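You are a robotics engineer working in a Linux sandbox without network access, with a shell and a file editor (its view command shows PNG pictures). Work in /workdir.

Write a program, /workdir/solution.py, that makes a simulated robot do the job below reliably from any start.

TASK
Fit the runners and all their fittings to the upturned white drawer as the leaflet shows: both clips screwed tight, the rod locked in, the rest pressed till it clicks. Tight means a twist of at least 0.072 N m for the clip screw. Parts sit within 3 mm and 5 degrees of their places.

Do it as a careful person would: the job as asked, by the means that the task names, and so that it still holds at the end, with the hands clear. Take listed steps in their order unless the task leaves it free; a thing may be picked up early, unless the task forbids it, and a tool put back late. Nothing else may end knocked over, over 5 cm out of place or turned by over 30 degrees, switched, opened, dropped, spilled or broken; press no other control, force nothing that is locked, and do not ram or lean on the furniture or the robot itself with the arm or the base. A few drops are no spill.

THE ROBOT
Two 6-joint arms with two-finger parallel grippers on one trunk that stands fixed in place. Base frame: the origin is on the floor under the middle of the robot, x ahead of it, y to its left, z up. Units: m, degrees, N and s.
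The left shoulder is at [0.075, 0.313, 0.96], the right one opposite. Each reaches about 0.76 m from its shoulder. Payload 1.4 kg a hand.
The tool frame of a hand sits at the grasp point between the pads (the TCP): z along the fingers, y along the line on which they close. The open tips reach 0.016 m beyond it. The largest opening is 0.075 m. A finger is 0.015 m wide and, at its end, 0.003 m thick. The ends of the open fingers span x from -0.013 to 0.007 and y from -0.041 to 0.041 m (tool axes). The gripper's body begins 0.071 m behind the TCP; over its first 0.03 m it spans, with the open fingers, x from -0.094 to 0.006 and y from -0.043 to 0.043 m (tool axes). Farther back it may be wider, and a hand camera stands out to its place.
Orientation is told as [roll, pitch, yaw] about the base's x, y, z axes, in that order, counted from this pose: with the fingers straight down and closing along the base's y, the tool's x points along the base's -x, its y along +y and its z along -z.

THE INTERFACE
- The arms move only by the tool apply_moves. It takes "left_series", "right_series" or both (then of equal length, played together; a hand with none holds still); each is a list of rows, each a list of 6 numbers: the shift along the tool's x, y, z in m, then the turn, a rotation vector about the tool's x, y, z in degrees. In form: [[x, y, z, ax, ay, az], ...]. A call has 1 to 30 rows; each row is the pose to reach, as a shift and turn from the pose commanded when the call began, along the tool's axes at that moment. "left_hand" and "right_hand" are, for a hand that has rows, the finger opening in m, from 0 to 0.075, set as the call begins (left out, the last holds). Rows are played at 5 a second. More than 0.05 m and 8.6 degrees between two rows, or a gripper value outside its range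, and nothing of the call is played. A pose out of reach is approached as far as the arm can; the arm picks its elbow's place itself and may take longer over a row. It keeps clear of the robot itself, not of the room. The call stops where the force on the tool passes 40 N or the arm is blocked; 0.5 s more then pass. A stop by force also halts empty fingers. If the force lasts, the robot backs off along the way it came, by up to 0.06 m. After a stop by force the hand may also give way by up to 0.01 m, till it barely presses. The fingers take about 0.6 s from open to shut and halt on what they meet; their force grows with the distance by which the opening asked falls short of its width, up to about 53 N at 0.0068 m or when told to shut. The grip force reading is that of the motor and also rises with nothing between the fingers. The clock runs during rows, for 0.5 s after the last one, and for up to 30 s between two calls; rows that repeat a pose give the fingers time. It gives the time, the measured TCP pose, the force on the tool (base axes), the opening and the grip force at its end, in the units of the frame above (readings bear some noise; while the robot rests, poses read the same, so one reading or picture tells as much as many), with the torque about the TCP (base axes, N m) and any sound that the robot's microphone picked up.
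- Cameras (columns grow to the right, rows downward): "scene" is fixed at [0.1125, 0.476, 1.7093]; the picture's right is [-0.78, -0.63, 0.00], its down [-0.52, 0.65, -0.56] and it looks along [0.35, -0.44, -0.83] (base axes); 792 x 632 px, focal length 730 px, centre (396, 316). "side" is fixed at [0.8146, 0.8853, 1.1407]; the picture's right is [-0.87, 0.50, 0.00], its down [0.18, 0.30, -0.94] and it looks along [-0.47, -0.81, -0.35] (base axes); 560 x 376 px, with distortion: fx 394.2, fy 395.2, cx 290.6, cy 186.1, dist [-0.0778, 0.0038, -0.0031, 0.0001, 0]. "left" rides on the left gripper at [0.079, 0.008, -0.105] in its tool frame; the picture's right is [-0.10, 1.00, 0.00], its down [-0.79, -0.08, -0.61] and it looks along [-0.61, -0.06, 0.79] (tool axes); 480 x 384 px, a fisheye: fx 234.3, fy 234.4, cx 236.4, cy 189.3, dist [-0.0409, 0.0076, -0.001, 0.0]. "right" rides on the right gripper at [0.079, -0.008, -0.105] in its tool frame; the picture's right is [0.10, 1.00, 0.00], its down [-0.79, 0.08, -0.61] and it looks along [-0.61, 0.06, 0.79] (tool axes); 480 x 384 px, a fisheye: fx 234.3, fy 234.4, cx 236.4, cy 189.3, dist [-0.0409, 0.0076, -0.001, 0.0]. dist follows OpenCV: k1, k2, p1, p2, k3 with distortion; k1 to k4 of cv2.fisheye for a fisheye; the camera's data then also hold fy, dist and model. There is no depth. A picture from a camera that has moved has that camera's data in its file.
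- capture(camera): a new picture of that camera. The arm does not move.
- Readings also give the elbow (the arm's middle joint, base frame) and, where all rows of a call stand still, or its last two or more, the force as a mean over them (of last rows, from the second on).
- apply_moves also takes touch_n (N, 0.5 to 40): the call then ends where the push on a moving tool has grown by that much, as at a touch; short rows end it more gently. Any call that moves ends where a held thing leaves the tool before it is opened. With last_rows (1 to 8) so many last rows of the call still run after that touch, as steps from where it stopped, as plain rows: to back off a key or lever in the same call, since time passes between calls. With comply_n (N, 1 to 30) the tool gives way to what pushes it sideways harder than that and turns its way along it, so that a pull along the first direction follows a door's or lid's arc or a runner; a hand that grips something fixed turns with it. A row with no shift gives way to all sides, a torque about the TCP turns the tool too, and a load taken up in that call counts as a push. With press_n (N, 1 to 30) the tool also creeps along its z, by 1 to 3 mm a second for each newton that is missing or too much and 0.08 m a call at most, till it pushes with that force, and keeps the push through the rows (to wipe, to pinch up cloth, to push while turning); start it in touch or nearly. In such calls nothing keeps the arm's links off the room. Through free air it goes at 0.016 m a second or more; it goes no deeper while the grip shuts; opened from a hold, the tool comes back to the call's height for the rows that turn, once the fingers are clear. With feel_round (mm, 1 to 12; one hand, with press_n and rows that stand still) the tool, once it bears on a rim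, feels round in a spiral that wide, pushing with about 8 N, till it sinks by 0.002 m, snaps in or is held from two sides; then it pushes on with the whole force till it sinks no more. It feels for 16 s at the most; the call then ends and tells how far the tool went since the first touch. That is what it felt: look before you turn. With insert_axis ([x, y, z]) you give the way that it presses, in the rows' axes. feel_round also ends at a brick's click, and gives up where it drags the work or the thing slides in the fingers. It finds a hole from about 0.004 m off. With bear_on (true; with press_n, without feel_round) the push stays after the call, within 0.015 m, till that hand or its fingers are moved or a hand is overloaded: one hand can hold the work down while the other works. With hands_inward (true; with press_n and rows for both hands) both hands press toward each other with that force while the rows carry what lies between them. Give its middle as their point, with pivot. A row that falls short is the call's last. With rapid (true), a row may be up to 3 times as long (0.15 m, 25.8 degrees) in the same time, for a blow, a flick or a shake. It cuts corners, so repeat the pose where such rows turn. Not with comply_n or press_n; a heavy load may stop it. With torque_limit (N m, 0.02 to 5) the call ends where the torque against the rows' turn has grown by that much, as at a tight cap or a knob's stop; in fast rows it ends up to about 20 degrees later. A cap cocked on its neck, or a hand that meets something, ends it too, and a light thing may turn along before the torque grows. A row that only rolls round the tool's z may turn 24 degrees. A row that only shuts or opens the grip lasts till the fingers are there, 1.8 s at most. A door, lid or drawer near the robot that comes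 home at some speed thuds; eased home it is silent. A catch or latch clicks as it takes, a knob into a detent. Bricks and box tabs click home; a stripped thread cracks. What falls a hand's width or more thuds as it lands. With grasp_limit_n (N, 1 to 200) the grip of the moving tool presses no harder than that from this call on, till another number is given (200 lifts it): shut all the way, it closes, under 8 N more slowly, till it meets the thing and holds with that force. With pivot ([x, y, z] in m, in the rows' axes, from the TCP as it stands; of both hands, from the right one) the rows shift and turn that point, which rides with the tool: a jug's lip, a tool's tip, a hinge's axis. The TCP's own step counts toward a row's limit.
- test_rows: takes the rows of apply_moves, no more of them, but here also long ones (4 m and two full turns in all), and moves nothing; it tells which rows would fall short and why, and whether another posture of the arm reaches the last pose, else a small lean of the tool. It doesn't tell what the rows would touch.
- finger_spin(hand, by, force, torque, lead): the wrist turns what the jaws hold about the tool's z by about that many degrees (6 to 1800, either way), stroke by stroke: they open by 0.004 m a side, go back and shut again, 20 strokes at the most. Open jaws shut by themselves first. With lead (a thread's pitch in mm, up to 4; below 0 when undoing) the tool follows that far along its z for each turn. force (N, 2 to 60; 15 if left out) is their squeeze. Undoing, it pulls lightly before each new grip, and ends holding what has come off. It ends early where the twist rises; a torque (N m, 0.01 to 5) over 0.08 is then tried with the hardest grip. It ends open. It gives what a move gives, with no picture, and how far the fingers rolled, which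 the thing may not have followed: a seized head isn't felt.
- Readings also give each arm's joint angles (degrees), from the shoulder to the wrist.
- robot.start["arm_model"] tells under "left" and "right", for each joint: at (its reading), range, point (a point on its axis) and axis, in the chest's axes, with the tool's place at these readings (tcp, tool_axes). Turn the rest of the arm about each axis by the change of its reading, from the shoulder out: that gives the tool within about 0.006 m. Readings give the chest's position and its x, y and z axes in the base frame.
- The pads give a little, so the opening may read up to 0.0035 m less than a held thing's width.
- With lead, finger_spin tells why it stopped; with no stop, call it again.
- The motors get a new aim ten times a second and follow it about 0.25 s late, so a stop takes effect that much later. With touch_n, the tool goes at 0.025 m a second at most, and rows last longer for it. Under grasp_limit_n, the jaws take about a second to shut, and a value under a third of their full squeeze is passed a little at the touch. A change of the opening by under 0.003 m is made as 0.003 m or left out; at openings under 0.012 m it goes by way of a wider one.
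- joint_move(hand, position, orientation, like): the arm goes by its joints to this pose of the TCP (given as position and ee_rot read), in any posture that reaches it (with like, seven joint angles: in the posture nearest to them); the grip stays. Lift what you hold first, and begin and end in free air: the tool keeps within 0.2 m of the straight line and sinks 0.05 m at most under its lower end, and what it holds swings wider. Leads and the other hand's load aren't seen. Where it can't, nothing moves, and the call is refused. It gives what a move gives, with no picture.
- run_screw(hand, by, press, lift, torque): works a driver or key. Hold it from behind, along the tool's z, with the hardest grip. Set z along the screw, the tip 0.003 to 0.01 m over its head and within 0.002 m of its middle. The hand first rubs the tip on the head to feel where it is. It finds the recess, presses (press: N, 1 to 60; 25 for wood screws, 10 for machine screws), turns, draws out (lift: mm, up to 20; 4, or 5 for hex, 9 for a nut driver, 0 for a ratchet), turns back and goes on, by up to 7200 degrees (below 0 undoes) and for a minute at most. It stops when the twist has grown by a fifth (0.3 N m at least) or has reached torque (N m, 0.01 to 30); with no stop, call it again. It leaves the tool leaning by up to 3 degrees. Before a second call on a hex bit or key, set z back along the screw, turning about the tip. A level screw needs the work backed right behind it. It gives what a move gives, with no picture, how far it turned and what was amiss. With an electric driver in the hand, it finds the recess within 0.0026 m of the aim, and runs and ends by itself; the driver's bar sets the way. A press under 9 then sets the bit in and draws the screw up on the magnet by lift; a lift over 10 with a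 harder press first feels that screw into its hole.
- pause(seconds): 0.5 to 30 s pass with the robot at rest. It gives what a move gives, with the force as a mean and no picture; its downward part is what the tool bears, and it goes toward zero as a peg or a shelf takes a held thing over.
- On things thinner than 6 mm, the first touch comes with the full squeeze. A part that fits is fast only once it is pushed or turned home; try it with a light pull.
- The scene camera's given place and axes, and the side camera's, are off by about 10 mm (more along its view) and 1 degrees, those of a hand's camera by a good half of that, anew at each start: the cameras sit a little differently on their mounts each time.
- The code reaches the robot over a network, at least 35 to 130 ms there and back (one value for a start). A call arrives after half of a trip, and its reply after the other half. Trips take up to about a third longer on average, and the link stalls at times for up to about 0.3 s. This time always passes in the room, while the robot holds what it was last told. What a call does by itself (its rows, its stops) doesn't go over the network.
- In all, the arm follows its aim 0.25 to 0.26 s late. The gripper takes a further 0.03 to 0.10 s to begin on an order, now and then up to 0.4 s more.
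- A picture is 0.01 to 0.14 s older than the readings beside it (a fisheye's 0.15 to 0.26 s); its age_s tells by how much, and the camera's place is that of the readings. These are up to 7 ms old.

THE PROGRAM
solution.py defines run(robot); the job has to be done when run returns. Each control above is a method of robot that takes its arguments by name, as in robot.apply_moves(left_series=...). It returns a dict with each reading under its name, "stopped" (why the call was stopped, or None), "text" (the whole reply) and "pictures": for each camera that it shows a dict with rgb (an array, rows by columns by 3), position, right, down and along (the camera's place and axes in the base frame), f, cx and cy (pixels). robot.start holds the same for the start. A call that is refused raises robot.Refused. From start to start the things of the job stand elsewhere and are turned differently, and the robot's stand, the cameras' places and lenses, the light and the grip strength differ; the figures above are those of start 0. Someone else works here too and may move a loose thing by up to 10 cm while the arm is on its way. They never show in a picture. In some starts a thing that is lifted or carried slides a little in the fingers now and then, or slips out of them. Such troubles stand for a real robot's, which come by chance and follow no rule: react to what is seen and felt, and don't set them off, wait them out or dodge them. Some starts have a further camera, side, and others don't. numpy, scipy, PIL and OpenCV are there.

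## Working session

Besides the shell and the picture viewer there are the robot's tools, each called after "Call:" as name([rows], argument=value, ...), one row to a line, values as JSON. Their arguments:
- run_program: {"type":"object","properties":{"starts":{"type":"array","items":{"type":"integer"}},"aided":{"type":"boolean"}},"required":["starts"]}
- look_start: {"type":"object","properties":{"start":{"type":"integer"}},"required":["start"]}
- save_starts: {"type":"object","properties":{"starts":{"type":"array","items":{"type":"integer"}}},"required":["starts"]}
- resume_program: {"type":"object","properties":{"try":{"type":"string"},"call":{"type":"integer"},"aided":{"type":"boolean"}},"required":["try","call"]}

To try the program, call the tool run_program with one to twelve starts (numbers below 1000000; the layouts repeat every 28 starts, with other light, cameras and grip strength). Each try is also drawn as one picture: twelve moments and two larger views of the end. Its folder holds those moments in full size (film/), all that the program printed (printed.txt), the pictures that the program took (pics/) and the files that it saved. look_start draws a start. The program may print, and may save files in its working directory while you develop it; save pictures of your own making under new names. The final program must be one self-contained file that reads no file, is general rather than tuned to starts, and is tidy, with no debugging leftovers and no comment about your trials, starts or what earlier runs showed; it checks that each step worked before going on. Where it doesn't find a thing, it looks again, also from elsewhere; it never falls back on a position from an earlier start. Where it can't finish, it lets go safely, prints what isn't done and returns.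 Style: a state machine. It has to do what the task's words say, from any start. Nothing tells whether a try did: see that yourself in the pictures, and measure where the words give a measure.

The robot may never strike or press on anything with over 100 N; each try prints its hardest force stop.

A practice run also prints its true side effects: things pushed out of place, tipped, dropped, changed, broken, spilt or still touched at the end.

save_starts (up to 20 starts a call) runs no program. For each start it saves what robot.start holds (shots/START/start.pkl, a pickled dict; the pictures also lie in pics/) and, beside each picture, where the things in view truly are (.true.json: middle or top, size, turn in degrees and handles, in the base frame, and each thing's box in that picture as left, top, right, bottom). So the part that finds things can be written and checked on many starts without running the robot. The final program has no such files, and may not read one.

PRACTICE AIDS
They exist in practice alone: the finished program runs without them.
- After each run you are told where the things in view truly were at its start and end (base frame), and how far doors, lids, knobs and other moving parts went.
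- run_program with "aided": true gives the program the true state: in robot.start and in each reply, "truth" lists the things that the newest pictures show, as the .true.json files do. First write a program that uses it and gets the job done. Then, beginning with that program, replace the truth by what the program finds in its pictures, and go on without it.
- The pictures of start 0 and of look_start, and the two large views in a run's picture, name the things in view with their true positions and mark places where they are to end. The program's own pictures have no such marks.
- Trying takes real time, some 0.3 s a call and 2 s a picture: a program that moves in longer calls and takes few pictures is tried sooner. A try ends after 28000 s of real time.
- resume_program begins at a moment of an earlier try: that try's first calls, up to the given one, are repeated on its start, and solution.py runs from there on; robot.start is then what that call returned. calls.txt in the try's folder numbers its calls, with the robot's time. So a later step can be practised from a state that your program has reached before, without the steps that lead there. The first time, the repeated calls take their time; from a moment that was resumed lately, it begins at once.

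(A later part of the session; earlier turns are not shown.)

```bash
cd /workdir; cat src/j_job.py
```

```text
# ---------------------------------------------------------------- the job

STEPS = (('clip',), ('screw',), ('lever', 'wheel'), ('runner',), ('damper', 'buffer'), ('bearing',), ('rod',), ('lock',))
LOOKOUTS = ((0.32, 0.44, 1.04), (0.26, 0.3, 1.0), (0.4, 0.36, 1.02))
SURVEY = ((-0.15, 0.38), (0.06, 0.44), (0.19, 0.33), (0.195, 0.13), (-0.185, 0.19))
WIDER_SURVEY = ((-0.06, 0.06), (0.06, 0.08), (-0.02, 0.2), (-0.08, 0.52), (0.13, 0.52), (0.24, 0.22), (0.22, 0.0), (-0.17, 0.03))
ENTRIES = {'clip': vec(5, 0, 0) * MM, 'runner': vec(4, -4, 0) * MM}
PUSHES = {'clip': (10,), 'runner': (16, 22, 26, 30, 34), 'rod': (6,), 'screw': ()}
MOST_TRIES, MOST_DABS, MOST_HOOKS, MOST_DRAGS, MOST_TROUBLES = 24, 14, 8, 12, 40
OTHER = {'left': 'right', 'right': 'left'}
TIGHT, ROLL_SPRING, ROUND_HEAD, OFF_HEAD = 0.072, 7.5, 0.0175, 0.013


class Trouble(Exception):
    """A move didn't go as planned."""


def must(done):
    if not done:
        raise Trouble


def raised(T, height, way=EZ):
    return shifted(T, height * way)


class Holes:
    """Where the holes may truly be, from where they are thought to be; they are less sure along the line of sight."""

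    PLACES = np.array([[x, y, 0] for x in range(-20, 21) for y in range(-20, 21)]) * 0.25 * MM

    def __init__(self, along, spread):
        miss = np.hypot(self.PLACES @ along / 0.001, self.PLACES @ np.cross(EZ, along) / 0.00065) / spread
        self.belief = np.exp(-0.5 * miss ** 2) + 0.12 * np.exp(-0.5 * (miss / 2.2) ** 2)

    def rule_out(self, place):
        self.belief *= 1 - 0.85 * np.exp(-0.5 * ((self.PLACES - place)[:, :2] ** 2).sum(1) / 0.0006 ** 2)

    def likeliest(self):
        return self.PLACES[cv2.GaussianBlur(self.belief.reshape(41, 41), (0, 0), 2.5).argmax()]


class Job:
    """The state machine. Each state is a method that returns the next one, or None when there is no more to do."""

    def __init__(self, robot):
        self.robot, self.scene = robot, Scene()
        self.arms = {hand: Arm(robot, hand) for hand in SIGN}
        self.arm = self.arms['left']
        self.order = [p for i, kinds in enumerate(STEPS) for hand in ('left', 'right', 'right', 'left')[2 * (i % 2):][:2]
                      for kind in kinds for p in self.scene.parts if (p.kind.name, p.hand) == (kind, hand)]
        self.unsurveyed = ['right', 'left']
        self.part = self.grip = self.held = self.target = self.shift = self.stroke = self.after = None
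        self.troubles, self.drags, self.dragged, self.parking, self.restoring = 0, 0, 0.0, None, False
        self.width, self.seen, self.rounds, self.sure, self.pressed_before = 0.0, 0.0, 0, False, False
        for hand, arm in self.arms.items():
            arm.find_mount(robot.start['pictures'][hand])

    # ------------------------------------------------------------ moving and looking

    def space(self, without=None):
        return Space(self.scene, without)

    def load(self):
        return None if self.held is None else self.part.body(self.held)

    def use(self, hand):
        if self.arm.hand != hand:
            self.go(self.arm.rest, WIDEST)
            self.arm = self.arms[hand]

    def go(self, goal, opening=None, space=None):
        arm, load = self.arm, self.load()
        if opening is not None and opening > arm.opening and room_of(arm.hand, arm.q[None], opening)[0] < 0:
            self.go(goal, None, space)
            must(arm.hold(3, opening))
            return
        arm.opening = arm.opening if opening is None else max(opening, arm.opening)
        points = None if load is None else apply(load.T, load.shape.points[::3])
        stops, fault = route(arm, space or self.space(), goal, points)
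        note('go', len(stops), fault)
        if not arm.glide(stops, opening):
            arm.shunned.append(goal)
            raise Trouble
        if arm.adrift:
            must(arm.anchor(arm.calibration.true(goal)))

    def way_up(self, T):
        return ways_up(self.arm, *stack([T]), self.held is None)[0]

    def hover(self, T, opening=None, lowest=0.012):
        """Goes to a free place above the tool pose T; gives the heights that lead down from there."""
        arm, load, way, space = self.arm, self.load(), self.way_up(T), self.space()
        heights = lowest + np.arange(6) * 0.007
        p = T[:3, 3] + np.outer(heights, way)
        R = np.repeat(T[None, :3, :3], len(p), 0)
        width = arm.width if opening is None else opening
        q, room = arm.calibration.joints_many(R, p, width)
        levels = space.clearance(arm.hand, R, p, q, width, TRAVEL + 1)
        if load is not None:
            levels = np.minimum(levels, space.levels(apply(load.T, load.shape.points[::3]) @ R[0].T + p[:, None], 0, TRAVEL + 1))
        height = heights[np.argmax(levels - 0.01 * np.arange(len(p)) + 9 * np.minimum(room - 0.3, 0))]
        self.go(arm.joints_for(raised(T, height, way)), opening, space)
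        return np.r_[height, np.linspace(height, 0, 2 + int(height / 0.007))[:-1]]

    def look(self):
        part = self.part if self.part is not None and self.part.state != 'slot' else None
        expected = self.arm.pose()
        view = look(self.arm, self.scene, part, self.load())
        note_view(self, view, expected)
        return view

    def look_at(self, point, distance, others=()):
        q = viewpoint(self.arm, self.space(), point, distance, [v.T[:3, 3] for v in others])
        if q is None:
            return []
        self.go(q, WIDEST)
        return [self.look()]

    def rise(self, height, opening=None):
        """Draws the hand straight up, shaking it so that it doesn't drag."""
        arm, T, height = self.arm, self.arm.pose(), max(height, 0.028 * self.arm.adrift)
        poses = [raised(T, h, self.way_up(T)) for h in np.r_[0.002, 0.005, np.linspace(0.009, height, 1 + int(height / 0.009))]]
        poses = [P for P, room in zip(poses, arm.calibration.joints_many(*stack(poses), arm.width)[1]) if room > -1] or poses[:1]
        arm.play(arm.through(poses) + [arm.aim(arm.joints_for(poses[-1]))], opening)
        if arm.adrift:
            must(arm.anchor(poses[-1]))

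    def reach(self, T, by=(), close=0.0012, **options):
        """Settles at T again and again until the fingertips are that close to it; gives the distance that is left."""
        arm = self.arm
        must(arm.settle(T, by, **options))
        first = arm.miss(T)
        arm.adapt(T, 0.15 * (norm(first) < 0.005))
        bias = arm.bias
        try:
            for turn_number in range(7):
                miss, slack = arm.miss(T), close * (1 + 0.1 * turn_number)
                if max(abs(miss[2]), norm(miss[:2])) < slack or turn_number > 2 and miss[2] > 0.006:
                    break
                arm.adapt(T, 0.25)
                must(arm.settle(T) if abs(miss[2]) > slack else arm.trim(T))
        finally:
            arm.bias = bias
        note('reach', turn_number, first * 1e3, arm.miss(T) * 1e3, np.degrees(arm.bias) * 10)
        return norm(arm.miss(T))

    def refit(self, view, T, prior):
        """The score and the pose with which the part in hand or at rest fits a view near the pose T."""
        part, scene = self.part, self.scene
        body = part.body(T)
        fit = Fit([view], [body], scene.landmarks(part) + scene.surroundings(part), body.centre(), prior, None, (5, 3.5, 2.5, 1.5), 300)
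        return fit.score * (fit.count > 8), fit.M @ T

    def shows(self, view, T):
        """The share of the part that shows its colour where it would at the pose T; about a half if the view can't tell."""
        body = self.part.body(T)
        drawn, shown = Patch(view, self.scene, self.part, body.centre(), body.shape.radius).cover(body)
        note('cover', drawn, shown)
        return 0.55 if drawn < 40 else shown / drawn

    def lose(self, place):
        self.part.state, self.part.hint, self.held, self.arm.burden = 'lost', place, None, 0.0
        return self.choose

    # ------------------------------------------------------------ finding the parts

    def park(self):
        """Takes both hands out to the sides, so that neither is in the other's way."""
        self.after = self.park
        for self.arm in sorted(self.arms.values(), key=lambda arm: -arm.side * arm.read[1, 3]):
            must(self.arm.glide([self.arm.rest], WIDEST))
        self.after = self.seek_board
        return self.seek_board

    def seek_board(self):
        """Finds the board in the first pictures, or else in new ones with the hands elsewhere."""
        first = self.robot.start['pictures']
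        board = find_board(first, self.scene)
        for place in LOOKOUTS:
            if board is None:
                for hand, self.arm in self.arms.items():
                    must(self.arm.glide([solve(hand, pose(turn(EY, -25) @ DOWN, place * vec(1, SIGN[hand], 1)))]))
                board = find_board({name: self.robot.capture(camera=name)['pictures'][name] for name in first}, self.scene)
        if board is None:
            print('The board with the drawer was not found.')
            return None
        note('board', board[:3, 3] * 1e3)
        for hand, arm in self.arms.items():
            arm.calibration = Calibration(hand, board)
        self.after = None
        return self.choose

    def survey(self):
        """Looks over one side of the board for parts that have left their slots."""
        hand, self.part = self.unsurveyed[0], None
        parts = [p for p in self.scene.parts if p.hand == hand]
        self.use(hand)
        must(self.arm.glide([solve(hand, pose(DOWN, (0.28, 0.41 * SIGN[hand], 0.97)))]))
        views = [self.look()] + self.tour(SURVEY)
        find_leaflet(views, self.scene, hand)
        for part in parts:
            drawn, shown = self.in_slot(part, views)
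            part.state = 'lost' if shown < 0.25 * drawn else 'slot'
        note('missing', [p.name for p in self.scene.parts if p.state == 'lost'], vec(*self.scene.feet[hand]) * 1e3)
        self.unsurveyed.remove(hand)
        self.identify(views, parts)
        return self.choose

    def in_slot(self, part, views):
        """In how many pixels the part should show if it were in its slot, and in how many it does."""
        body = part.body(part.slot)
        return sum((Patch(v, self.scene, part, body.centre(), part.shape.radius).cover(body) for v in views), vec(0, 0))

    def tour(self, places):
        points = [vec(x, y * self.arm.side, 0) for x, y in places]
        space = self.space()
        return [v for point in points for v in self.look_at(point + (space.height(point) + 0.008) * EZ, 0.23)]

    def identify(self, views, parts):
        """Takes a closer look at whatever the views show that could be one of these parts, while any is lost."""
        spots = [(spot, k) for k, view in enumerate(views) for spot in spots_in(view, self.scene)]
        backing = [len({j for other, j in spots if other.family == spot.family and norm(other.place - spot.place) < 0.018})
                   for spot, _ in spots]
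        spots = list(zip([spot for spot, _ in spots], backing))
        for _ in range(3 + 2 * sum(p.state == 'lost' for p in parts)):
            ranked = [(spot.unlike(p) - 2.0 * min(n, 3), spot) for spot, n in spots for p in parts if p.state == 'lost']
            unlike, spot = min(ranked, key=lambda r: r[0], default=(math.inf, None))
            if unlike > 5:
                return
            found = self.inspect(spot.place, [p for p in parts if p.state == 'lost' and spot.unlike(p) < 14])
            note('spot', spot.place * 1e3, round(unlike, 1), found and found.name)
            points = spot.place[None] if found is None else apply(found.T, found.shape.points)
            spots = [(s, n) for s, n in spots if s.family != spot.family or np.linalg.norm(points - s.place, axis=1).min() > 0.012]

    def inspect(self, place, parts, views=()):
        """Looks at a place from several sides until it is clear which of the parts lies there, and how; gives that part."""
        views, best = list(views), None
        for count in range(2, 5):
            while len(views) < count:
                more = self.look_at(place, 0.21 if any(p.long for p in parts) else 0.15, views)
                if not more:
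                    break
                views += more
            if not views:
                return None
            space = self.space()
            sightings = sorted((Sighting(p, views, self.scene, space, place) for p in parts), key=lambda s: -s.score)
            if best is not None and sightings[0].score < best.score - 0.12:
                continue
            best = sightings[0]
            lead = min([best.lead] + [best.score - s.score for s in sightings[1:]])
            note('sighting', [(s.part.name, round(s.score, 2)) for s in sightings], round(lead, 2), best.T is not None and told_off(self, best.part, best.T))
            if best.score < 0.25 or best.score < 0.4 and count > 2 or best.score > 0.6 and lead > 0.05 or len(views) < count:
                break
            place = best.part.body(best.T).centre()
        if best.score < 0.45:
            return None
        best.part.T, best.part.state, best.part.hint = best.T, 'loose', None
        return best.part

    def find(self):
        """Looks for a lost part: where it was last, then all over its side, then on the other side.
        One that was let go in its seat and lies nowhere near is first felt for there."""
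        part, hint = self.part, self.part.hint
        part.tries, part.hint = part.tries + 1, None
        if hint is not None:
            self.use('left' if hint[1] + 0.1 * self.arm.side > 0 else 'right')
            views = []
            for distance in (0.2, 0.25):
                if part.state == 'lost':
                    views += self.look_at(hint, distance, views)
                    self.search(views, [part])
            if part.state == 'lost':
                self.inspect(hint, [part])
        if part.presumed is not None and (part.state == 'lost' or part.apart(part.T, part.presumed) < 0.005):
            part.T, part.state, part.presumed = part.presumed, 'set', None
        for hand, places in ((part.hand, SURVEY), (part.hand, WIDER_SURVEY), (OTHER[part.hand], SURVEY + WIDER_SURVEY)):
            if part.state == 'lost':
                self.use(hand)
                self.search(self.tour(places), [p for p in self.scene.parts if p.hand == part.hand])
        part.tries += 3 * (part.state == 'lost')
        return self.choose

    def search(self, views, parts):
        for part in parts:
            if part.state == 'lost' and not part.touched:
                drawn, shown = self.in_slot(part, views)
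                if drawn > 50 and shown > 0.55 * drawn:
                    part.T, part.state = part.slot, 'slot'
        self.identify(views, parts)

    # ------------------------------------------------------------ taking and carrying

    def choose(self):
        """Picks what to do next. A part that has just been lost is looked for first."""
< truncated lines 299-560 >
...            part.state, part.hint, part.failed = 'lost', part.body().centre(), []
        self.scene.follow(M)
        for each in self.arms.values():
            each.calibration.follow(M, 0.01)
        guessed = arm.calibration.base
        self.tour(((0.0, 0.33), (0.0, 0.17), (0.08, 0.25)))
        M = guessed @ inv(arm.calibration.base)
        M = pose(turn(EZ, math.degrees(math.atan2(M[1, 0], M[0, 0]))), M[:3, 3] * vec(1, 1, 0))
        self.scene.follow(M)
        self.arms[OTHER[arm.hand]].calibration.follow(M, 0.0)
        note_board(self, M)
        return self.choose

    def draw(self):
        """Draws a part nearer along the table, with the shut fingertips."""
        part, middle, poses = self.part, self.part.body().centre(), self.stroke
        self.use('left' if middle[1] > 0 else 'right')
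        part.hooked += 1
        note('hook', len(poses), att(poses[0]), (apply(poses[0], TIP * EZ) - middle) * 1e3)
        arm, start = self.arm, poses[0]
        heights = self.hover(start, 0.0, 0.02)
        self.look()
        self.reach(raised(start, heights[0], self.way_up(start)), close=0.002)
        self.lose(middle + 0.7 * (poses[-1] - start)[:3, 3])
        part.failed = []
        must(arm.play(arm.through([raised(start, h, self.way_up(start)) for h in heights] + poses[:1] + poses + poses[-2:-4:-1])))
        note('hooked', arm.miss(poses[-3]) * 1e3, told(self, part, part.hint))
        self.rise(0.035)
        return self.choose

    def restore(self):
        """Slides the board back to where it stood."""
        self.drags, self.restoring = self.drags * self.restoring, True
        for hand in sorted(SIGN, key=lambda hand: -abs(self.scene.displaced(hand))):
            away = self.scene.displaced(hand)
            state = self.sliding(hand, np.clip(-away, -0.07, 0.07)) if abs(away) > 0.02 else None
            if state is not None:
                return state
        return self.finish

    # ------------------------------------------------------------ fitting

    def at(self, height, aside=0.0):
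        """The tool's pose for the held part this high over its seat."""
        return shifted(self.target, height * EZ + aside) @ inv(self.held)

    def offset(self):
        """Where the held part's pegs are, from where they are to be."""
        return apply(self.arm.pose() @ self.held, self.part.pegs) - apply(self.target, self.part.pegs)

    def push(self, steps, aside=0.0, rest=1):
        """Pushes the held part straight down, shaking; each step is a height and a force."""
        arm, point = self.arm, apply(self.target, self.part.pegs) + aside
        path = [arm.pushing(self.at(height, aside), -force * EZ, point) for height, force in steps]
        return arm.play(arm.shaken(path, 1.15 * (-1.0) ** np.arange(len(path))) + path[-1:] * rest)

    def insert(self):
        """Dabs the pegs where their holes most likely are, until they sink in."""
        part, arm, depth = self.part, self.arm, self.part.kind.depth
        entry = ENTRIES.get(part.kind.name, 0 * EZ) * vec(1, part.side, 1)
        heights = self.hover(self.at(depth + 0.003, entry), lowest=0.006)
        self.holding()
        view = self.look()
        if not self.see_held(view) and self.rounds:
            self.sure = False
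            return self.carry
        if len(heights) > 4:
            must(arm.settle(self.at(depth + 0.008, entry), [self.at(depth + 0.003 + h, entry) for h in heights[:-1]]))
            view, heights = self.look(), heights[-1:]
            self.see_held(view)
        holes = Holes(unit((apply(self.target, part.pegs) - view.T[:3, 3]) * vec(1, 1, 0) + 1e-6), 1 + 0.6 * self.rounds)
        drift, point = np.zeros(3), apply(self.target, part.pegs)
        for dab in range(MOST_DABS):
            aside = holes.likeliest() - drift
            swing = nudge(np.r_[0, 0, 0, 0, 0, (0, 1, 0, -1)[dab % 4] * (dab > 5) * 0.0007 / part.shape.radius], point)
            way = [self.at(depth + 0.003 + h, aside + entry * min(h / 0.005, 1)) for h in heights]
            must(arm.land(swing @ self.at(depth, aside), point + aside, 2.5, way))
            if self.offset()[2] < depth - 0.0011 and norm(self.offset()[:2]) < 0.004:
                must(self.push([(self.offset()[2] - h * MM, f) for h, f in ((0.5, 3), (1, 4), (1.5, 4))], self.offset() * vec(1, 1, 0)))
            self.holding()
            offset = self.offset()
            note('dab', aside * 1e3, off(arm.pose() @ self.held, self.target), told(self, part, self.target[:3, 3]))
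            if offset[2] < depth - 0.0026 and norm(offset[:2]) < 0.004:
                return self.press
            touching = abs(offset[2] - depth) < 0.0026
            if touching:
                heights, drift = (), drift + 0.35 * (np.clip(offset - aside, -0.004, 0.004) * vec(1, 1, 0) - drift)
                holes.rule_out(offset)
            if not touching or norm(offset[:2] - aside[:2]) > 0.005:
                arm.adrift |= norm(offset - aside - depth * EZ) > 0.005
                heights, drift, touching = (0.009, 0.009, 0.006, 0.003), drift * (not arm.adrift), False
                self.rise(0.012)
            if dab % 4 == 1 or not touching:
                self.see_landed(touching)
        return self.withdraw

    def withdraw(self):
        """Lifts the held part off its seat for a new attempt; after two, the part is laid down and taken anew."""
        self.rise(0.02)
        self.rounds += 1
        self.sure, self.pressed_before = self.rounds < 2, False
        return self.carry

    def see_landed(self, touching):
        """Looks at the held part; the height at which it touches tells how far it is from the camera."""
        view = self.look()
        self.see_held(view)
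        if touching:
            ray = unit(apply(view.tool, GRIP_POINT) - view.T[:3, 3])
            slide = np.clip(self.part.kind.depth - self.offset()[2], -0.002, 0.002) * ray * ray[2] / (ray[2] ** 2 + 0.15)
            self.held = inv(view.tool) @ shifted(view.tool @ self.held, 0.6 * slide)

    def press(self):
        """Pushes the part home in the grip until it clicks; it is let go only if it sits in its holes."""
        part, arm, name, force = self.part, self.arm, self.part.kind.name, 3.0
        if name in ('screw', 'rod'):
            must(self.push([(h, 2) for h in np.linspace(self.offset()[2], part.kind.stands, 6)] + [(part.kind.stands, 3)] * 2))
        for goal in PUSHES.get(name, (17, 22, 27, 31)):
            if self.clicked():
                break
            height = np.clip(self.offset()[2], 0, part.kind.depth)
            done = self.push(zip(np.linspace(height, 0.5 * MM, 5), np.linspace(force, goal, 5)), rest=2)
            force = goal if done else 0.0
            note('push', goal, off(arm.pose() @ self.held, self.target), arm.force, arm.heard, told(self, part, self.target[:3, 3]))
            if not done:
                break
        if force > 3:
            self.push([(max(self.offset()[2], 0), f) for f in np.linspace(force, 4 if name == 'runner' else 1.5, 5)[1:]])
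        self.holding()
        if not self.clicked():
            self.see_held(self.look())
            if norm(self.offset() - part.kind.stands * EZ) > 0.0045 or self.pressed_before and not self.is_fast():
                return self.withdraw
        return self.let_go

    def let_go(self):
        self.after = self.check
        self.release()
        return self.check

    def is_fast(self):
        """Tries the held part with a light pull; one that stays counts as having clicked."""
        height = self.offset()[2]
        self.push([(height + 0.002, -force) for force in (1, 3, 4.5, 4.5)])
        fast = self.offset()[2] < height + 0.0035
        note('fast', fast, self.offset() * 1e3, self.arm.heard)
        if fast:
            self.push([(height, 0)] * 2)
            self.arm.heard.append('click')
        return fast

    def clicked(self):
        sounds = [s for s in self.arm.heard if s in ('snap', 'click', 'pop')]
        return bool(sounds) and sounds[-1] != 'pop'

    def check(self):
        """Looks whether the part that was let go sits in its place."""
        part, name, self.after = self.part, self.part.kind.name, None
        expected = raised(self.target, part.kind.stands)
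        view = self.look()
        score, T = self.refit(view, expected, stiffness((0.0007, 0.0007, 0.0012), min(1.5, 0.06 / part.shape.radius)))
        note('check', round(score, 2), off(T, expected), self.arm.heard, told(self, part, self.target[:3, 3]))
        if self.clicked():
            part.T, part.state = self.target, 'home'
        elif score < 0.25 and not part.glints or part.apart(T, expected) > 0.0035 + 0.012 * part.shape.radius:
            part.presumed = expected
            return self.lose(part.body(expected).centre())
        elif name in ('clip', 'rod'):
            part.T, part.state = self.target, 'home'
        else:
            part.T, part.state = raised(expected, MM * (name != 'screw')), 'set'
        return self.choose

    def strokes(self, space):
        """Tool poses at the screw's head, from the start to the end of the longest turn that the hand can make."""
        arm, best = self.arm, []
        for lean in (12, 6, 18, 0):
            R = np.array([turn(EZ, yaw) @ turn(EY, -lean) @ DOWN for yaw in range(220, -221, -10)])
            p = self.part.seat[:3, 3] + 0.0012 * EZ + math.sin(math.radians(lean)) * 0.003 * EZ - R @ vec(0.002 + lean / 12e3, 0, TIP)
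            q, room = arm.calibration.joints_many(R, p, ROUND_HEAD)
            first, on, last = (space.clearance(arm.hand, R, p + MM * EZ, q, width, 3) for width in (ROUND_HEAD, 0.009, OFF_HEAD))
            runs = [range(a, b + 1) for a in np.flatnonzero(first > 2) for b in np.flatnonzero(last > 2) if 0 < b - a < 21]
            runs = [run for run in runs if room[run].min() > 3 and on[run].min() > 1]
            run = max(runs, key=lambda run: len(run) + 0.1 * min(room[run].min(), 15), default=())
            if len(run) > len(best) + 1:
                best = [pose(R[i], p[i]) for i in run]
        return best

    def tighten(self):
        """Turns the screw in by its head, stroke by stroke, until it resists with well over the twist asked."""
        self.use(self.part.hand)
        part, arm = self.part, self.arm
        part.tries += 1
        poses = self.strokes(self.space(part))
        note('strokes', len(poses), poses and between(poses[0][:3, 2], -EZ))
        must(len(poses) > 3)
        misses, back = 0, []
        for _ in range(520 // len(poses)):
            squeeze = 200 if part.turned > 2400 else 42
            gripped = free = self.grip_head(poses[0], squeeze, back)
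            if gripped:
                path = arm.led([arm.joints_for(T) for T in poses[::-2][::-1]])
                free = arm.play(path + path[-1:], rapid=True, torque_limit=0.1 if part.turned > 1900 else 0.17)
                part.turned += (10 * len(poses) - 15) * free
            note('stroke', part.turned, free, arm.width, arm.squeeze, arm.miss(poses[-1]) * 1e3, told(self, part, part.seat[:3, 3]))
            misses = 0 if gripped else misses + 1
            if free and part.turned < 2600:
                over = [arm.joints_for(raised(T, 0.016)) for T in poses[::-2] + poses[:1]]
                must(arm.play([solve(arm.hand, arm.command)] * 2 + arm.led(over[:1]) * 2, OFF_HEAD))
                back = arm.led(over)
                continue
            self.leave_head()
            if misses > 2:
                part.presumed = part.T
                return self.lose(part.seat[:3, 3])
            if gripped and self.twist(poses[len(poses) // 3], squeeze) > 1.25 * TIGHT:
                part.T, part.state = part.seat, 'home'
                return self.choose
            part.turned, back = part.turned + 60, []
        return self.choose

    def grip_head(self, T, squeeze, back=()):
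        """Comes down on the screw's head and grips it; back is the rows that lead there from the last stroke."""
        arm = self.arm
        if not back:
            self.go(arm.joints_for(raised(T, 0.02)), ROUND_HEAD)
            self.look()
        if self.reach(T, [raised(T, h) for h in (0.014, 0.009, 0.005)], 0.0018, opening=ROUND_HEAD, first=back, rapid=True) > 0.0035:
            arm.adrift = True
            return False
        must(arm.hold(3, 0.0, grasp_limit_n=squeeze))
        return 0.006 < arm.width < 0.0105

    def leave_head(self):
        must(self.arm.hold(2, self.arm.opening or self.arm.width + 0.005))
        self.rise(0.02)

    def twist(self, T, squeeze):
        """The twist with which the screw resists, told by the torque and by how much farther the wrist trails in the grip."""
        arm, head = self.arm, self.part.seat[:3, 3]

        def trail(start, degrees):
            poses = [nudge(np.r_[0, 0, 0, 0, 0, -math.radians(degrees + a)], head) @ start for a in (2, 4, 6, 6)]
            must(arm.play([arm.aim(arm.joints_for(P)) for P in poses]))
            return ROLL_SPRING * (solve(arm.hand, arm.command)[5] - arm.q[5]), arm.reply[arm.hand + '_moment'][2]

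        self.go(arm.joints_for(raised(T, 0.02)))
        empty = [trail(raised(T, 0.02), a) for a in (0, 6)]
        gripping = [trail(T, a) for a in (0, 6, 12)] if self.grip_head(T, squeeze) else empty
        note('twist', np.array(empty).T * 100, np.array(gripping).T * 100, told(self, self.part, head))
        self.leave_head()
        return np.mean(gripping) - np.mean(empty)

    # ------------------------------------------------------------ ending

    def recover(self):
        """Gets clear after a move was stopped, and goes on with the part if it is still in the hand."""
        part, arm = self.part, self.arm
        place = apply(arm.pose(), GRIP_POINT)
        arm.back_off()
        if part is not None:
            part.tries += 1
        if self.held is not None and arm.width > 0.003:
            if self.clicked():
                return self.let_go
            self.rise(0.025)
            return self.carry
        if self.held is not None:
            self.lose(place * vec(1, 1, 0) + (self.space().height(place) + 0.006) * EZ)
        elif self.grip is not None and part is self.grip.plan.part:
            part.failed.append(self.grip.tool)
        if arm.width > 0.003:
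            arm.hold(2, min(arm.width + 0.008, WIDEST))
        self.rise(0.03)
        return self.after or self.choose

    def finish(self):
        """Takes the hand away."""
        self.go(self.arm.rest, WIDEST)


def run(robot):
    job = Job(robot)
    state = job.park
    while state is not None and job.troubles < MOST_TROUBLES + 10:
        try:
            state = state()
        except Exception as error:
            print(f'{state.__name__} was broken off: {error!r}')
            state, job.troubles = job.recover, job.troubles + 1
    left = [part.name for part in job.order if part.state != 'home']
    print('Not fitted: ' + ', '.join(left) if left else 'All parts are fitted.')
```

```bash
cd /workdir; sed -n 297,562p src/j_job.py
```

```text
    def choose(self):
        """Picks what to do next. A part that has just been lost is looked for first."""
        part, self.parking = next((p for p in self.order if p.state != 'home'), None), None
        if part is None or self.hopeless(part):
            return self.restore
        if self.unsurveyed:
            return self.survey
        self.part = next((p for p in self.order if p.state == 'lost' and p.hint is not None), part)
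        note_part(self)
        if self.part.state == 'lost':
            return self.find
        return self.tighten if part.state == 'set' and part.kind.name == 'screw' else self.take

    def hopeless(self, part):
        return part.tries > MOST_TRIES or self.troubles > MOST_TROUBLES

    def best_take(self, part):
        """The best way to take the part, with the hand on its side or, if that does badly, with the other."""
        space = self.space(part)
        plan = Plan(self.arms[part.hand], part, space)
        take = plan.take(part.failed)
        if part.state == 'loose' and (take is None or take.strain > 3.5):
            take = cheapest([take, Plan(self.arms[OTHER[part.hand]], part, space, plan).take(part.failed)])
        return take

    def take(self):
        part = self.part
        self.grip = self.best_take(part)
        note_take(self, self.grip)
        awkward = part.state == 'loose' and (self.grip is None or self.grip.strain + len(part.failed) > 4.2)
        if self.parking == 'if it can be':
            part.spared += 1 if self.grip else 2
            return self.grasp if self.grip else self.choose
        remedy = (self.make_room() or self.remedy()) if awkward else None
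        part.tries += remedy is None
        return remedy or (self.grasp if self.grip else self.lose(part.body().centre()))

    def confirm(self, view):
        """The part's pose from a close view, or None if it isn't where it was; a pose that was found twice is trusted."""
        part = self.part
        if part.state == 'loose':
            prior = stiffness((0.0015, 0.0015, 0.0012), (1.5, 1.5, 4))
        else:
            prior = stiffness((0.01, 0.0004, 0.0004), 0.3) if part.kind.name == 'rod' else stiffness(0.0004, 0.7)
        score, T = self.refit(view, part.T, prior)
        shown = self.shows(view, T)
        note('hover', round(score, 2), round(shown, 2), off(T, part.T), told_off(self, part, T))
        if (score > 0.25 and shown > 0.4 or shown > 0.7) and part.apart(T, part.T) < 0.006:
            return T
        if (part.state != 'loose' or part.glints) and shown > 0.4 or part.doubted is not None and part.apart(part.doubted, part.T) < 0.004:
            return part.T
        part.doubted = part.T
        return None

    def grasp(self):
        part, take = self.part, self.grip
        self.use(take.plan.arm.hand)
        arm, top = self.arm, apply(part.T, part.hull)[:, 2].max() - apply(take.tool, TIP * EZ)[2]
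        heights = self.hover(take.tool, take.opening, min(max(top, 0.006), 0.022) + 0.007)
        T = self.confirm(self.look())
        if T is None:
            return self.lose(part.body().centre())
        M, part.T, part.doubted = T @ inv(part.T), T, None
        tool = M @ take.tool
        reached = self.reach(tool, [raised(tool, h, self.way_up(tool)) for h in heights]) < 0.003
        if reached:
            must(arm.hold(4, 0.0, grasp_limit_n=200))
            note('shut', arm.width, take.width, arm.squeeze)
        if not reached or arm.width < 0.003:
            part.failed.append(take.tool)
            arm.adrift |= not reached
            must(arm.hold(3, take.opening))
            self.rise(heights[0])
            return self.choose if part.state != 'loose' and not reached else self.lose(part.body().centre())
        fitting = -0.0042 < arm.width - take.width < 0.001
        fixed, self.pressed_before = part.state != 'loose' and fitting, part.state == 'set' and part.kind.name not in ('clip', 'rod')
        part.state, part.touched, part.presumed = 'held', True, None
        self.held, self.width = take.held, max(arm.width + MM, take.width * fitting)
        view = self.look()
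        self.held, self.seen = self.squared(inv(view.tool) @ M @ take.lying, take.held), 0.0 if fixed else 1.0
        self.sure = (self.see_held(view, 1.0 + take.rough, True) or fixed or fitting and bool(part.failed)) and not take.rough
        part.failed += [] if self.sure or take.rough else [take.tool]
        arm.burden, arm.burden_at, arm.heard, self.rounds = part.kind.weight, apply(self.held, part.balance), [], 0
        if self.pressed_before:
            self.target = part.nearest(part.seat, view.tool @ self.held)
            return self.press
        self.rise(0.024 if part.kind.name in ('screw', 'rod') else 0.016)
        return self.carry

    @staticmethod
    def squared(held, planned):
        """The part's pose in the hand once the pads have turned and pushed it to lie flat between them."""
        axis, middle = planned[1, :3], apply(inv(planned), GRIP_POINT)
        swing = np.cross(held[:3, :3] @ axis, EY)
        held = nudge(np.r_[0, 0, 0, unit(swing) * math.asin(min(norm(swing), 1))], apply(held, middle)) @ held
        return shifted(held, -apply(held, middle)[1] * EY)

    def see_held(self, view, doubt=1.0, resting=False):
        """Corrects the part's pose in the hand from a view; tells whether the view showed it convincingly."""
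        part, tool = self.part, view.tool
        fixed, R, pivot = self.scene.landmarks(part) + self.scene.surroundings(part), tool[:3, :3], apply(tool, GRIP_POINT)
        body = part.body(tool @ self.held)
        prior = stiffness(vec(0.7 * doubt, 0.25, 0.7 * doubt) * MM, (0.6, 1.5 * doubt, 0.6), R)
        ray = unit(pivot - view.T[:3, 3])
        prior[:3, :3] += np.outer(EZ, EZ) / (0.35 * doubt * MM) ** 2 if resting else np.outer(ray, ray) / (0.12 * MM) ** 2
        best = Fit([view], [body], fixed, pivot, prior, None, (4, 2.5, 1.5), 300)
        first = best.score
        if best.score < min(0.75 * self.seen, 0.5) and (self.rounds or not part.glints):
            prior = stiffness((0.003, 0.0003, 0.003), (0.8, 20, 0.8), R)
            for swing in (0, -15, 15, -35, 35):
                turned_by = nudge(np.r_[0, 0, 0, R[:, 1] * math.radians(swing)], pivot)
                for start in best_swings(view, [body.moved(turned_by)], fixed, 12, keep=1 + (swing == 0)):
                    shift = (apply(start, pivot) - pivot) @ R * vec(1, 0, 1) @ R.T
                    fit = Fit([view], [body], fixed, pivot, prior, shifted(turned_by, shift), (5, 3.5, 2.5, 1.5), 300)
                    if fit.score > max(best.score, first + 0.12, 0.42) and fit.count > 15:
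                        best = fit
        note('held', round(first, 2), round(best.score, 2), best.count, off(inv(tool) @ best.M @ body.T, self.held), told_off(self, part, best.M @ body.T))
        if best.score > 0.25 and best.count > 8:
            self.held = inv(tool) @ best.M @ body.T
        self.seen = max(best.score, 0.35)
        return best.score > 0.33 and best.count > 8 or part.glints

    def holding(self):
        must(self.arm.width > 0.003)

    def carry(self):
        self.holding()
        home = self.sure and not self.parking and not self.hopeless(self.part)
        self.target, home = self.grip.plan.leave(self.held, self.width, home)
        note_leave(self, (self.target, home))
        return self.insert if home else self.lay

    def lay(self):
        """Lays the held part down, to take it anew."""
        part, arm, space = self.part, self.arm, self.space()
        tool = self.target @ inv(self.held)
        heights = self.hover(tool)
        self.holding()
        self.see_held(self.look())
        corners = apply(tool @ self.held, part.hull)
        tips = skin_at(tool[None, :3, :3], tool[None, :3, 3], self.width + 0.007)[0]
        points = np.vstack([corners, tips])
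        clear = points[:, 2] - space.height(points)
        tool = raised(tool, -clear.min())
        must(arm.land(tool, points[clear.argmin()], 0.5, [raised(tool, h) for h in heights]))
        self.release()
        place = part.body().centre()
        note('laid', place * 1e3, told(self, part, place))
        return self.choose if self.inspect(place, [part]) else self.lose(place)

    def release(self):
        part, arm, T, space = self.part, self.arm, self.arm.pose(), self.space()
        gaps = np.minimum(self.width + 2 * vec(6, 3.5, 1.7) * MM, WIDEST)
        levels = space.clearance(arm.hand, *stack([raised(T, MM)] * 3), np.tile(arm.q, (3, 1)), gaps, 2)
        part.T, part.state, self.held, arm.burden = T @ self.held, 'loose', None, 0.0
        must(arm.hold(2, gaps[np.argmax(levels + vec(0, 0.1, 0.2) * (levels == 0))]))
        self.rise(0.028)

    # ------------------------------------------------------------ bringing a part into reach

    def remedy(self):
        """The state that makes a part before or behind the board easier to take, or None."""
        part, corners = self.part, apply(self.part.T, self.part.hull)
        x, y, _ = part.body().centre()
        hand, behind, beside = 'left' if y > 0 else 'right', corners[:, 0].min() - 0.175, np.abs(corners[:, 1]).min() > 0.435
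        if corners[:, 2].min() > 0.012 or abs(x) < 0.172:
            return None
        if x < 0:
            return None if beside else self.pushing(hand)
        state = self.pulling(hand) if behind < 0.045 and not beside else None
        if state is None and part.hooked < MOST_HOOKS and (beside or behind > 0.022):
            length = 0.06 if beside else np.clip(behind - 0.018, 0.02, 0.06)
            self.stroke = hook(self.arms[hand], part, self.space(part), self.space(), length)
            state = self.draw if self.stroke else None
        if state is None and not beside and (self.grip is None or self.grip.strain + len(part.failed) > 6):
            return self.pulling(hand) or (self.pulling(OTHER[hand]) if abs(y) < 0.2 else None)
        return state

    def make_room(self):
        """The state that lays aside a loose part which keeps the hand from this one, or None."""
        middle = self.part.body().centre()
        for other in self.order if self.grip is None or self.grip.strain > 6 else ():
            close = other is not self.part and norm(other.body().centre() - middle) < 0.09 + other.shape.radius
            if close and other.state == 'loose' and not other.touched and other.spared < 2:
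                self.part, self.parking = other, 'if it can be'
                note_part(self)
                return self.take
        return None

    def pushing(self, hand):
        room = min(foot_at(self.scene.feet, 0.43 * SIGN[hand]) - 0.197, 0.075 if self.grip is None else 0.045) - self.scene.displaced(hand)
        return self.sliding(hand, np.clip(room, 0, 0.03))

    def pulling(self, hand):
        return self.sliding(hand, -np.clip(0.13 + self.scene.displaced(hand), 0, 0.055))

    def sliding(self, hand, distance):
        """The state that slides this hand's end of the board away by the distance, or by as much as it can; or None."""
        space = self.space()
        for share in (1, 0.7, 0.45):
            if abs(share * distance) > 0.012 and self.drags < MOST_DRAGS and handle(self.arms[hand], space, share * distance) is not None:
                self.shift = hand, share * distance
                return self.clear
        return None

    def clear(self):
        """Before the board is slid, finds every part and lays aside those that it could push off the table or out of reach."""
        hand, distance = self.shift
        for self.part in [p for p in self.order if p.state in ('lost', 'loose') and not self.hopeless(p)]:
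            if self.part.state == 'lost':
                note_part(self)
                return self.find
            middle, corners = self.part.body().centre(), apply(self.part.T, self.part.hull)
            moved = apply(slide(hand, distance), middle)
            if distance < 0:
                swept = apply(inv(self.scene.table.T), moved)[0] < -0.15
            else:
                swept = 0 < corners[:, 0].min() < 0.175 + 1.3 * (moved - middle)[0] - 0.006 and self.part.spared < 2
            if swept and corners[:, 2].min() < 0.012 and np.abs(corners[:, 1]).min() < 0.45:
                note_part(self)
                self.parking = 'by all means' if distance < 0 else 'if it can be'
                return self.take
        return self.drag

    def drag(self):
        """Slides one end of the board along the table; the hand bears some of its weight meanwhile."""
        hand, distance = self.shift
        self.use(hand)
        arm, way = self.arm, np.sign(distance) * self.scene.table.T[:3, 0]
        self.part, self.grip, self.drags = None, None, self.drags + 1
        tool, width = handle(arm, self.space(), distance), HANDLES[hand][2]
        must(tool is not None)
        note('drag', hand, distance, att(tool), tool[:3, 3] * 1e3)
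        heights = self.hover(tool, width + 0.012, 0.02)
        self.look()
        self.reach(tool, [raised(tool, h) for h in heights], 0.0018)
        must(arm.hold(4, 0.0, grasp_limit_n=200) and abs(arm.width - width) < 0.005)
        start, pull, self.dragged, self.after = arm.pose(), 5.0, 0.0, self.relocate

        def bearing(force):
            T = slide(hand, min(self.dragged / distance, 1) * distance) @ start
            return arm.pushing(T, force, apply(T, GRIP_POINT))

        for _ in range(45):
            free = arm.play([bearing(DRAG_LIFT * EZ + pull * way)] * 2)
            gain = (apply(arm.pose(), GRIP_POINT) - apply(start, GRIP_POINT))[0] - self.dragged
            self.dragged, pull = self.dragged + gain, pull + (gain * way[0] < 0.003)
            note('pull', pull, self.dragged * 1e3, arm.force, arm.width)
            arrived = self.dragged > max(distance - 0.009, 0.009) if distance > 0 else self.dragged < distance + 0.002
            if arrived or not free or pull > 20 or gain * way[0] < -0.005 or arm.width < width - 0.006:
                break
        if free:
            distance = self.dragged or distance
            arm.play([bearing(share * (DRAG_LIFT * EZ + 0.6 * pull * way)) for share in (0.8, 0.5, 0.2, 0, 0)])
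        must(arm.hold(3, width + 0.012))
        self.rise(0.035)
        return self.relocate

    def relocate(self):
        """Finds where the board has got to. What lay loose by it may have moved, and is looked for anew."""
        arm, M, self.after = self.arm, slide(self.arm.hand, self.dragged), None
        for part in self.scene.parts:
            if part.state == 'loose' and apply(part.T, part.hull)[:, 2].min() < 0.011:
                part.state, part.hint, part.failed = 'lost', part.body().centre(), []
        self.scene.follow(M)
        for each in self.arms.values():
```

```bash
cd /workdir; cat src/e_arm.py
```

```text
# ---------------------------------------------------------------- one arm

PLAY = np.radians([0.35, 1.2, 0.9, 0.7, 0.55, 0.6])
SHAKE = vec(1, -1, 1, -1, 1, 1)
SHOULDER, WRIST_JOINTS = np.eye(6)[1], vec(0, 0, 0, 1, 1, 1)
SWINGS = (1.9, -1.45, 0.9)
USUAL_BIAS = np.radians([0.03, 0.1, 0.2, 0, 0, 0.08])
FLOOR = LOW + vec(0.02, 0.02, 0.33, 0.02, 0.02, 0.02)
TRUNK = Shape([box('hand', -50, 166, -440, 440, 790, 857)], 100)


def play_at(q):
    """How far each joint's command leads it before friction lets it move; the shoulder's play grows with its load."""
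    return PLAY * (1 + SHOULDER * max(2.4 * levers(q[None])[0, 1] - 0.75, -0.1))


class Calibration:
    """Learns the true tool pose, in the board frame, for the joint angles that are read.

    The state holds the base's pose, joint offsets, the tool's offset, backlash, sag and a local remainder.
    """

    SPREAD = np.r_[[0.025, 0.025, 0.012], np.radians([1, 1, 2]), np.radians([0.6, 1.0, 1.0, 3.5, 2.0, 1.5]), [0.003, 0.003, 0.005],
                   np.radians([1.0] * 3), np.radians([0.08] * 6), np.radians([0, 1.5, 1.5, 4.0, 2.0, 0])]
    USUAL = np.r_[np.zeros(14), 0.005, np.zeros(3), np.radians([0.22, 0.08, 0.03, 0.08, 0.13, 0.08, 0, 2.0, -1.0, 5.0, 2.5, 0])]
    LOCAL = np.r_[[0.0006] * 3, np.radians([0.12] * 3)]

    def __init__(self, hand, board):
        self.hand, self.start, self.pivot = hand, inv(board), vec(0, 0.2 * SIGN[hand], 0.1)
        self.x = np.r_[self.USUAL, np.zeros(6)]
        self.P = np.diag(np.r_[self.SPREAD, self.LOCAL] ** 2)
        self.last, self.base = None, self.start

    def _kept(self, q):
        return 0.0 if self.last is None else math.exp(-norm(q - self.last) / 0.5)

    def _bent(self, q, lag=0.0):
        return q + self.x[6:12] + self.x[18:24] * np.tanh(lag / PLAY) + self.x[24:30] * levers(q)

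    def _features(self, q, lag):
        T, none = self.true(q, lag), np.zeros((3, 3))
        J, R = np.kron(np.eye(2), self.base[:3, :3]) @ jacobian(self.hand, self._bent(q[None], lag)[0]), T[:3, :3]
        lever = np.cross(np.eye(3), T[:3, 3] - self.pivot).T
        return np.hstack([np.r_[np.eye(3), none], np.r_[lever, np.eye(3)], J, np.r_[R, none], np.r_[none, R],
                          J * np.tanh(lag / PLAY), J * levers(q[None])])

    def excess(self, q, lag, goal):
        """How far the joints truly stand from where they would at the readings goal."""
        return (self._bent(q[None], lag) - self._bent(goal[None]))[0]

    def doubt(self, q):
        F = self._features(q, 0.0)
        return F @ self.P[:-6, :-6] @ F.T + np.diag(self.LOCAL ** 2)

    def true_many(self, q, lag=0.0):
        R, p = forward_many(self.hand, self._bent(q, lag))
        return self.base[:3, :3] @ R @ exp3(self.x[15:18]), apply(self.base, p + R @ self.x[12:15])

    def true(self, q, lag=0.0):
        (R,), (p,) = self.true_many(q[None], lag)
        return nudge(self._kept(q) * self.x[-6:], p) @ pose(R, p)

    def joints_many(self, R, p, opening=WIDEST):
        """Joint angles, and their room, at which the tool truly has these many poses."""
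        back = inv(self.base)
        R = back[:3, :3] @ R @ exp3(-self.x[15:18])
        q = bent = solve_many(self.hand, R, apply(back, p) - R @ self.x[12:15])
        for _ in range(3):
            q = q + bent - self._bent(q)
        return q, np.where(bent[:, 2] > FORE_BEND + 0.05, room_of(self.hand, q, opening), -10)

    def joints(self, T):
        q = self.joints_many(T[None, :3, :3], T[None, :3, 3])[0][0]
        T = nudge(-self._kept(q) * self.x[-6:], T[:3, 3]) @ T
        return self.joints_many(T[None, :3, :3], T[None, :3, 3])[0][0]

    def learn(self, q, lag, T, before, after):
        """Takes in a tool pose T that was fitted under the covariance before and came out with the covariance after."""
        kept, expected = self._kept(q), self.true(q, lag)
        fade = np.r_[np.ones(len(self.x) - 6), [kept] * 6]
        self.x, self.P, self.last = self.x * fade, self.P * np.outer(fade, fade), q
        self.P[-6:, -6:] += np.diag(self.LOCAL ** 2 * (1.03 - kept ** 2))
        H, miss = np.c_[self._features(q, lag), np.eye(6)], offset_of(T @ inv(expected), expected[:3, 3])
        if miss @ np.linalg.solve(before, miss) > 20:
            self.P[:2, :2] += 0.5 * np.outer(miss[:2], miss[:2])
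            self.P[-6:, -6:] += 0.25 * np.outer(miss, miss)
        news = np.linalg.inv(after) - np.linalg.inv(before)
        gain = self.P @ H.T @ np.linalg.inv(np.eye(6) + news @ H @ self.P @ H.T)
        self.x, self.P = self.x + gain @ np.linalg.solve(after, miss), self.P - gain @ news @ H @ self.P
        self.base = nudge(self.x[:6], self.pivot) @ self.start

    def follow(self, M, doubt):
        """Takes in that the board has slid by M, give or take the doubt."""
        self.start = self.base = inv(M) @ self.base
        self.x[:6], self.last = 0, None
        self.P[(0, 1, 5), (0, 1, 5)] += (doubt * vec(1, 1, 2)) ** 2


class Arm:
    """Moves one hand. Its joints are soft springs with friction, so fine moves shake them loose."""

    def __init__(self, robot, hand):
        self.robot, self.hand, self.side = robot, hand, SIGN[hand]
        self.gripper, self.calibration = Gripper(hand), Calibration(hand, pose())
        self.mount = self.gripper.camera
        self.opening, self.heard, self.bias, self.adrift = WIDEST, [], USUAL_BIAS, False
        self.burden, self.burden_at, self.way_back = 0.0, np.zeros(3), []
        self.rest, self.shunned = solve(hand, pose(turn(EY, -25) @ DOWN, (0.32, 0.44 * self.side, 1.04))), []
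        self.take(robot.start)
        self.command = self.read

    def take(self, reply):
        self.reply, self.read = reply, read_pose(self.hand, reply)
        self.q = solve(self.hand, self.read)
        self.listen(reply)
        self.width, self.squeeze = reply[self.hand + '_grip_width'], reply[self.hand + '_grasp_force']
        self.force = np.array(reply.get(self.hand + '_mean force', reply[self.hand + '_ft_force']))

    def listen(self, reply):
        self.heard += re.findall('snap|click|pop|crack|thud', str(reply.get('heard', '')))

    def lag(self):
        return np.clip(self.q - solve(self.hand, self.command), -2 * PLAY, 2 * PLAY)

    def pose(self):
        return self.calibration.true(self.q, self.lag())

    def joints_for(self, T):
        return self.calibration.joints(T)

    def allowed(self, q, opening):
        """These joint angles, kept within their ranges and out of the zone round the trunk."""
        q = np.clip(q, FLOOR, HIGH - 0.02)
        room = trunk_room(self.hand, q + np.vstack([0 * PLAY, 0.1 * np.diag(PLAY)]), np.full(7, opening))
        slope = (room[1:] - room[0]) / 0.1
        return q + PLAY * slope * np.clip(-room[0], 0, 0.008) / (slope @ slope + 1e-6)

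    def play(self, path, opening=None, **options):
        """Commands these joint angles in turn, one a row; tells whether all were played."""
        poses = []
        for q in path:
            T, before = forward(self.hand, self.allowed(q, opening or self.width)), poses[-1] if poses else self.command
            shift, swing = gap(before, T)
            n = int(max(shift / 0.048, swing / 8.3) / (3 if options.get('rapid') else 1)) + 1
            poses += [blend(before, T, (i + 1) / n) for i in range(n)]
        if opening is not None:
            self.opening = options[self.hand + '_hand'] = float(np.clip(opening, 0, WIDEST))
        for first in range(0, len(poses), 30):
            rows = [self.command] + poses[first:first + 30]
            self.take(self.robot.apply_moves(**{self.hand + '_series': rows_of(rows[0], rows[1:])}, **options))
            self.command = rows[-1]
            remarks = ' '.join(str(value) for name, value in self.reply.items() if 'out of reach' in name)
            short = re.search(r'row (\d+).*?short by (\d+\.?\d*)', remarks)
            if self.reply['stopped']:
                self.command = self.read
            elif short:
                aimed, before = rows[int(short[1])], rows[int(short[1]) - 1]
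                self.command = blend(aimed, before, min(float(short[2]) / (gap(aimed, before)[0] + 1e-9), 1))
                self.way_back = [solve(self.hand, T) for T in rows[int(short[1]) - 1::-1][:2]]
            if self.reply['stopped'] or short:
                self.adrift = True
                return False
        return True

    def back_off(self):
        """Comes to rest after a stop; from a row that fell short, it goes back along the way it came."""
        path, self.way_back = self.way_back, []
        self.play(path + (path[-1:] or [solve(self.hand, self.command)]) * 3)

    def hold(self, rows=1, opening=None, **options):
        return self.play([solve(self.hand, self.command)] * rows, opening, **options)

    def flex(self, q, force, point):
        """How far the joints give under a force at a point of the tool."""
        lever = forward(self.hand, q)[:3, :3] @ point
        return jacobian(self.hand, q).T @ np.r_[force, np.cross(lever, force)] / SPRING

    def aim(self, q):
        """The command under which the arm, with what it carries, rests at these joint angles."""
        return q - self.bias - self.flex(q, -self.burden * EZ, self.burden_at)

    def led(self, path):
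        """Rows along these joint angles in which each joint's command leads it by its friction's play."""
        return [self.aim(q) + play_at(q) * np.clip((q - before) / 0.003, -1, 1) for before, q in zip([self.q] + path, path)]

    def glide(self, goals, opening=None):
        """Goes through these joint angles, straight in joint space."""
        path, q = [], self.q
        for goal in goals:
            middle = [forward(self.hand, q + (goal - q) * s) for s in (0, 0.5, 1)]
            shift, swing = np.add(gap(*middle[:2]), gap(*middle[1:]))
            n = int(max(shift / 0.04, swing / 7.5, np.abs(goal - q).max() / 0.2)) + 1
            path += [q + (goal - q) * (i + 1) / n for i in range(n)]
            q = goal
        path = self.led(path)
        done = self.play(path + path[-1:] * 2, opening)
        self.adrift |= np.abs((self.q - q) / play_at(q)).max() > 3
        return done

    @staticmethod
    def shaken(centres, sizes, joints=1):
        """Rows that swing the joints about these centres, by so many times their friction's play."""
        return [q + joints * SHAKE * np.sign(size) * (play + (abs(size) - 1) * PLAY ** 2 / play)
                for q, size, play in zip(centres, sizes, map(play_at, centres)) for _ in (0, 1)]

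    def through(self, poses, size=1.25):
        """Rows that lead through these true poses, swinging so that friction doesn't bend the way."""
        return self.shaken([self.aim(self.joints_for(T)) for T in poses], size * (-1.0) ** np.arange(len(poses), 0, -1))

    def settle(self, T, by=(), opening=None, first=(), **options):
        """Comes to rest at the true pose T in free air, by way of some poses."""
        q = self.aim(self.joints_for(T))
        return self.play(list(first) + self.through(by) + self.shaken([q] * 3, SWINGS) + [q], opening, **options)

    def anchor(self, T):
        """Finds what the arm is commanded after a stop, from where it comes to rest when it is sent to T in free air."""
        rests = 0
        for _ in range(8):
            if self.settle(T):
                resting = forward(self.hand, self.aim(self.q))
                rests = 1 + rests * (gap(resting, self.command)[0] < 0.007)
                note('anchor', off(resting, self.command))
                self.command = blend(self.command, resting, 1 / rests)
                self.adrift = rests < 3
                if not self.adrift:
                    break
        return not self.adrift

    def adapt(self, T, gain):
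        """Learns from where the arm has come to rest, sent to T, what its command is off by."""
        miss = np.clip(self.q - self.joints_for(T), -0.5 * PLAY, 0.5 * PLAY)
        self.bias = self.bias + gain * (miss + 0.5 * (USUAL_BIAS - self.bias))

    def trimming(self, goal, point, free):
        """What the free joints must add to the goal to bring the tool's point there while the others stay where they stuck,
        and by how much the point misses if the shoulder alone moves."""
        J, excess = jacobian(self.hand, goal), self.calibration.excess(self.q, self.lag(), goal)
        J[:3] += np.cross(J[3:].T, forward(self.hand, goal)[:3, :3] @ point).T
        J *= vec(1, 1, 0.3 + 0.7 * free[1], 0.02, 0.02, 0.05)[:, None]
        miss = J @ excess
        return np.linalg.lstsq(J * free, -J @ (excess * (1 - free)), rcond=1e-6)[0], norm(miss - J[:, 1] * miss[2] / J[2, 1])

    def trim(self, T):
        """Brings the fingertips to where they are at the pose T by the wrist alone."""
        goal = self.joints_for(T)
        q = np.where(WRIST_JOINTS, self.aim(goal) + self.trimming(goal, TIP * EZ, WRIST_JOINTS)[0], solve(self.hand, self.command))
        return self.play(self.shaken([q] * 3, SWINGS, WRIST_JOINTS) + [q])

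    def land(self, T, point, force, by=()):
        """Shakes the hand to rest just over the pose T, lowers it by the shoulder alone and bears on lightly at the point."""
        goal, point = self.joints_for(T), apply(inv(T), point)
        lower = SHOULDER / -jacobian(self.hand, goal)[2, 1]
        over, down = self.aim(goal) - 0.0035 * lower, 0.0045 * lower + SHOULDER * play_at(goal)
        if not self.play(self.through(by) + self.shaken([over] * 3, SWINGS) + [over]):
            return False
        change, miss = self.trimming(goal, point, WRIST_JOINTS + SHOULDER)
        rows, down = [], down + change * SHOULDER
        if miss > 0.0006:
            over = over + change * WRIST_JOINTS
            rows = self.shaken([over] * 3, SWINGS, WRIST_JOINTS)
        load, wrist = self.flex(goal, -force * EZ, point), WRIST_JOINTS * SHAKE * PLAY
        bearing = [over + down + share * load + swing * wrist for share, swing in ((0.6, 1), (1, 1), (1, -1), (1, -1), (1, 0))]
        return self.play(rows + [over + 0.6 * down, over + down] + bearing)

    def miss(self, T):
        return apply(self.pose(), TIP * EZ) - apply(T, TIP * EZ)

    def pushing(self, T, force, point):
        """The command that makes the tool, held at T, push with this force through this point."""
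        q = self.joints_for(T)
        return self.aim(q) + self.flex(q, force, apply(inv(T), point))

    def view(self):
        reply = self.robot.capture(camera=self.hand)
        self.listen(reply)
        view = View(reply['pictures'][self.hand])
        view.T = self.pose() @ self.mount
        view.own, view.others = self.gripper.bodies(self.width, inv(self.mount)), [Body(TRUNK, self.calibration.base)]
        return view

    def find_mount(self, picture):
        """Takes the camera's true place on the gripper from the outlines of the fingers; tells how well they fit."""
        view, bodies = View(picture), self.gripper.bodies(self.width)
        view.T = self.gripper.camera
        eye, prior = view.T[:3, 3], stiffness((0.004, 0.004, 0.009), 0.45, view.T[:3, :3])
        fit = max((Fit([view], bodies, [], eye, prior, start, (6, 4, 2.5, 1.5, 1.5)) for start in best_moves(view, bodies, eye, prior)),
                  key=lambda fit: fit.score)
        self.mount = inv(fit.M) @ view.T
        return fit.score
```

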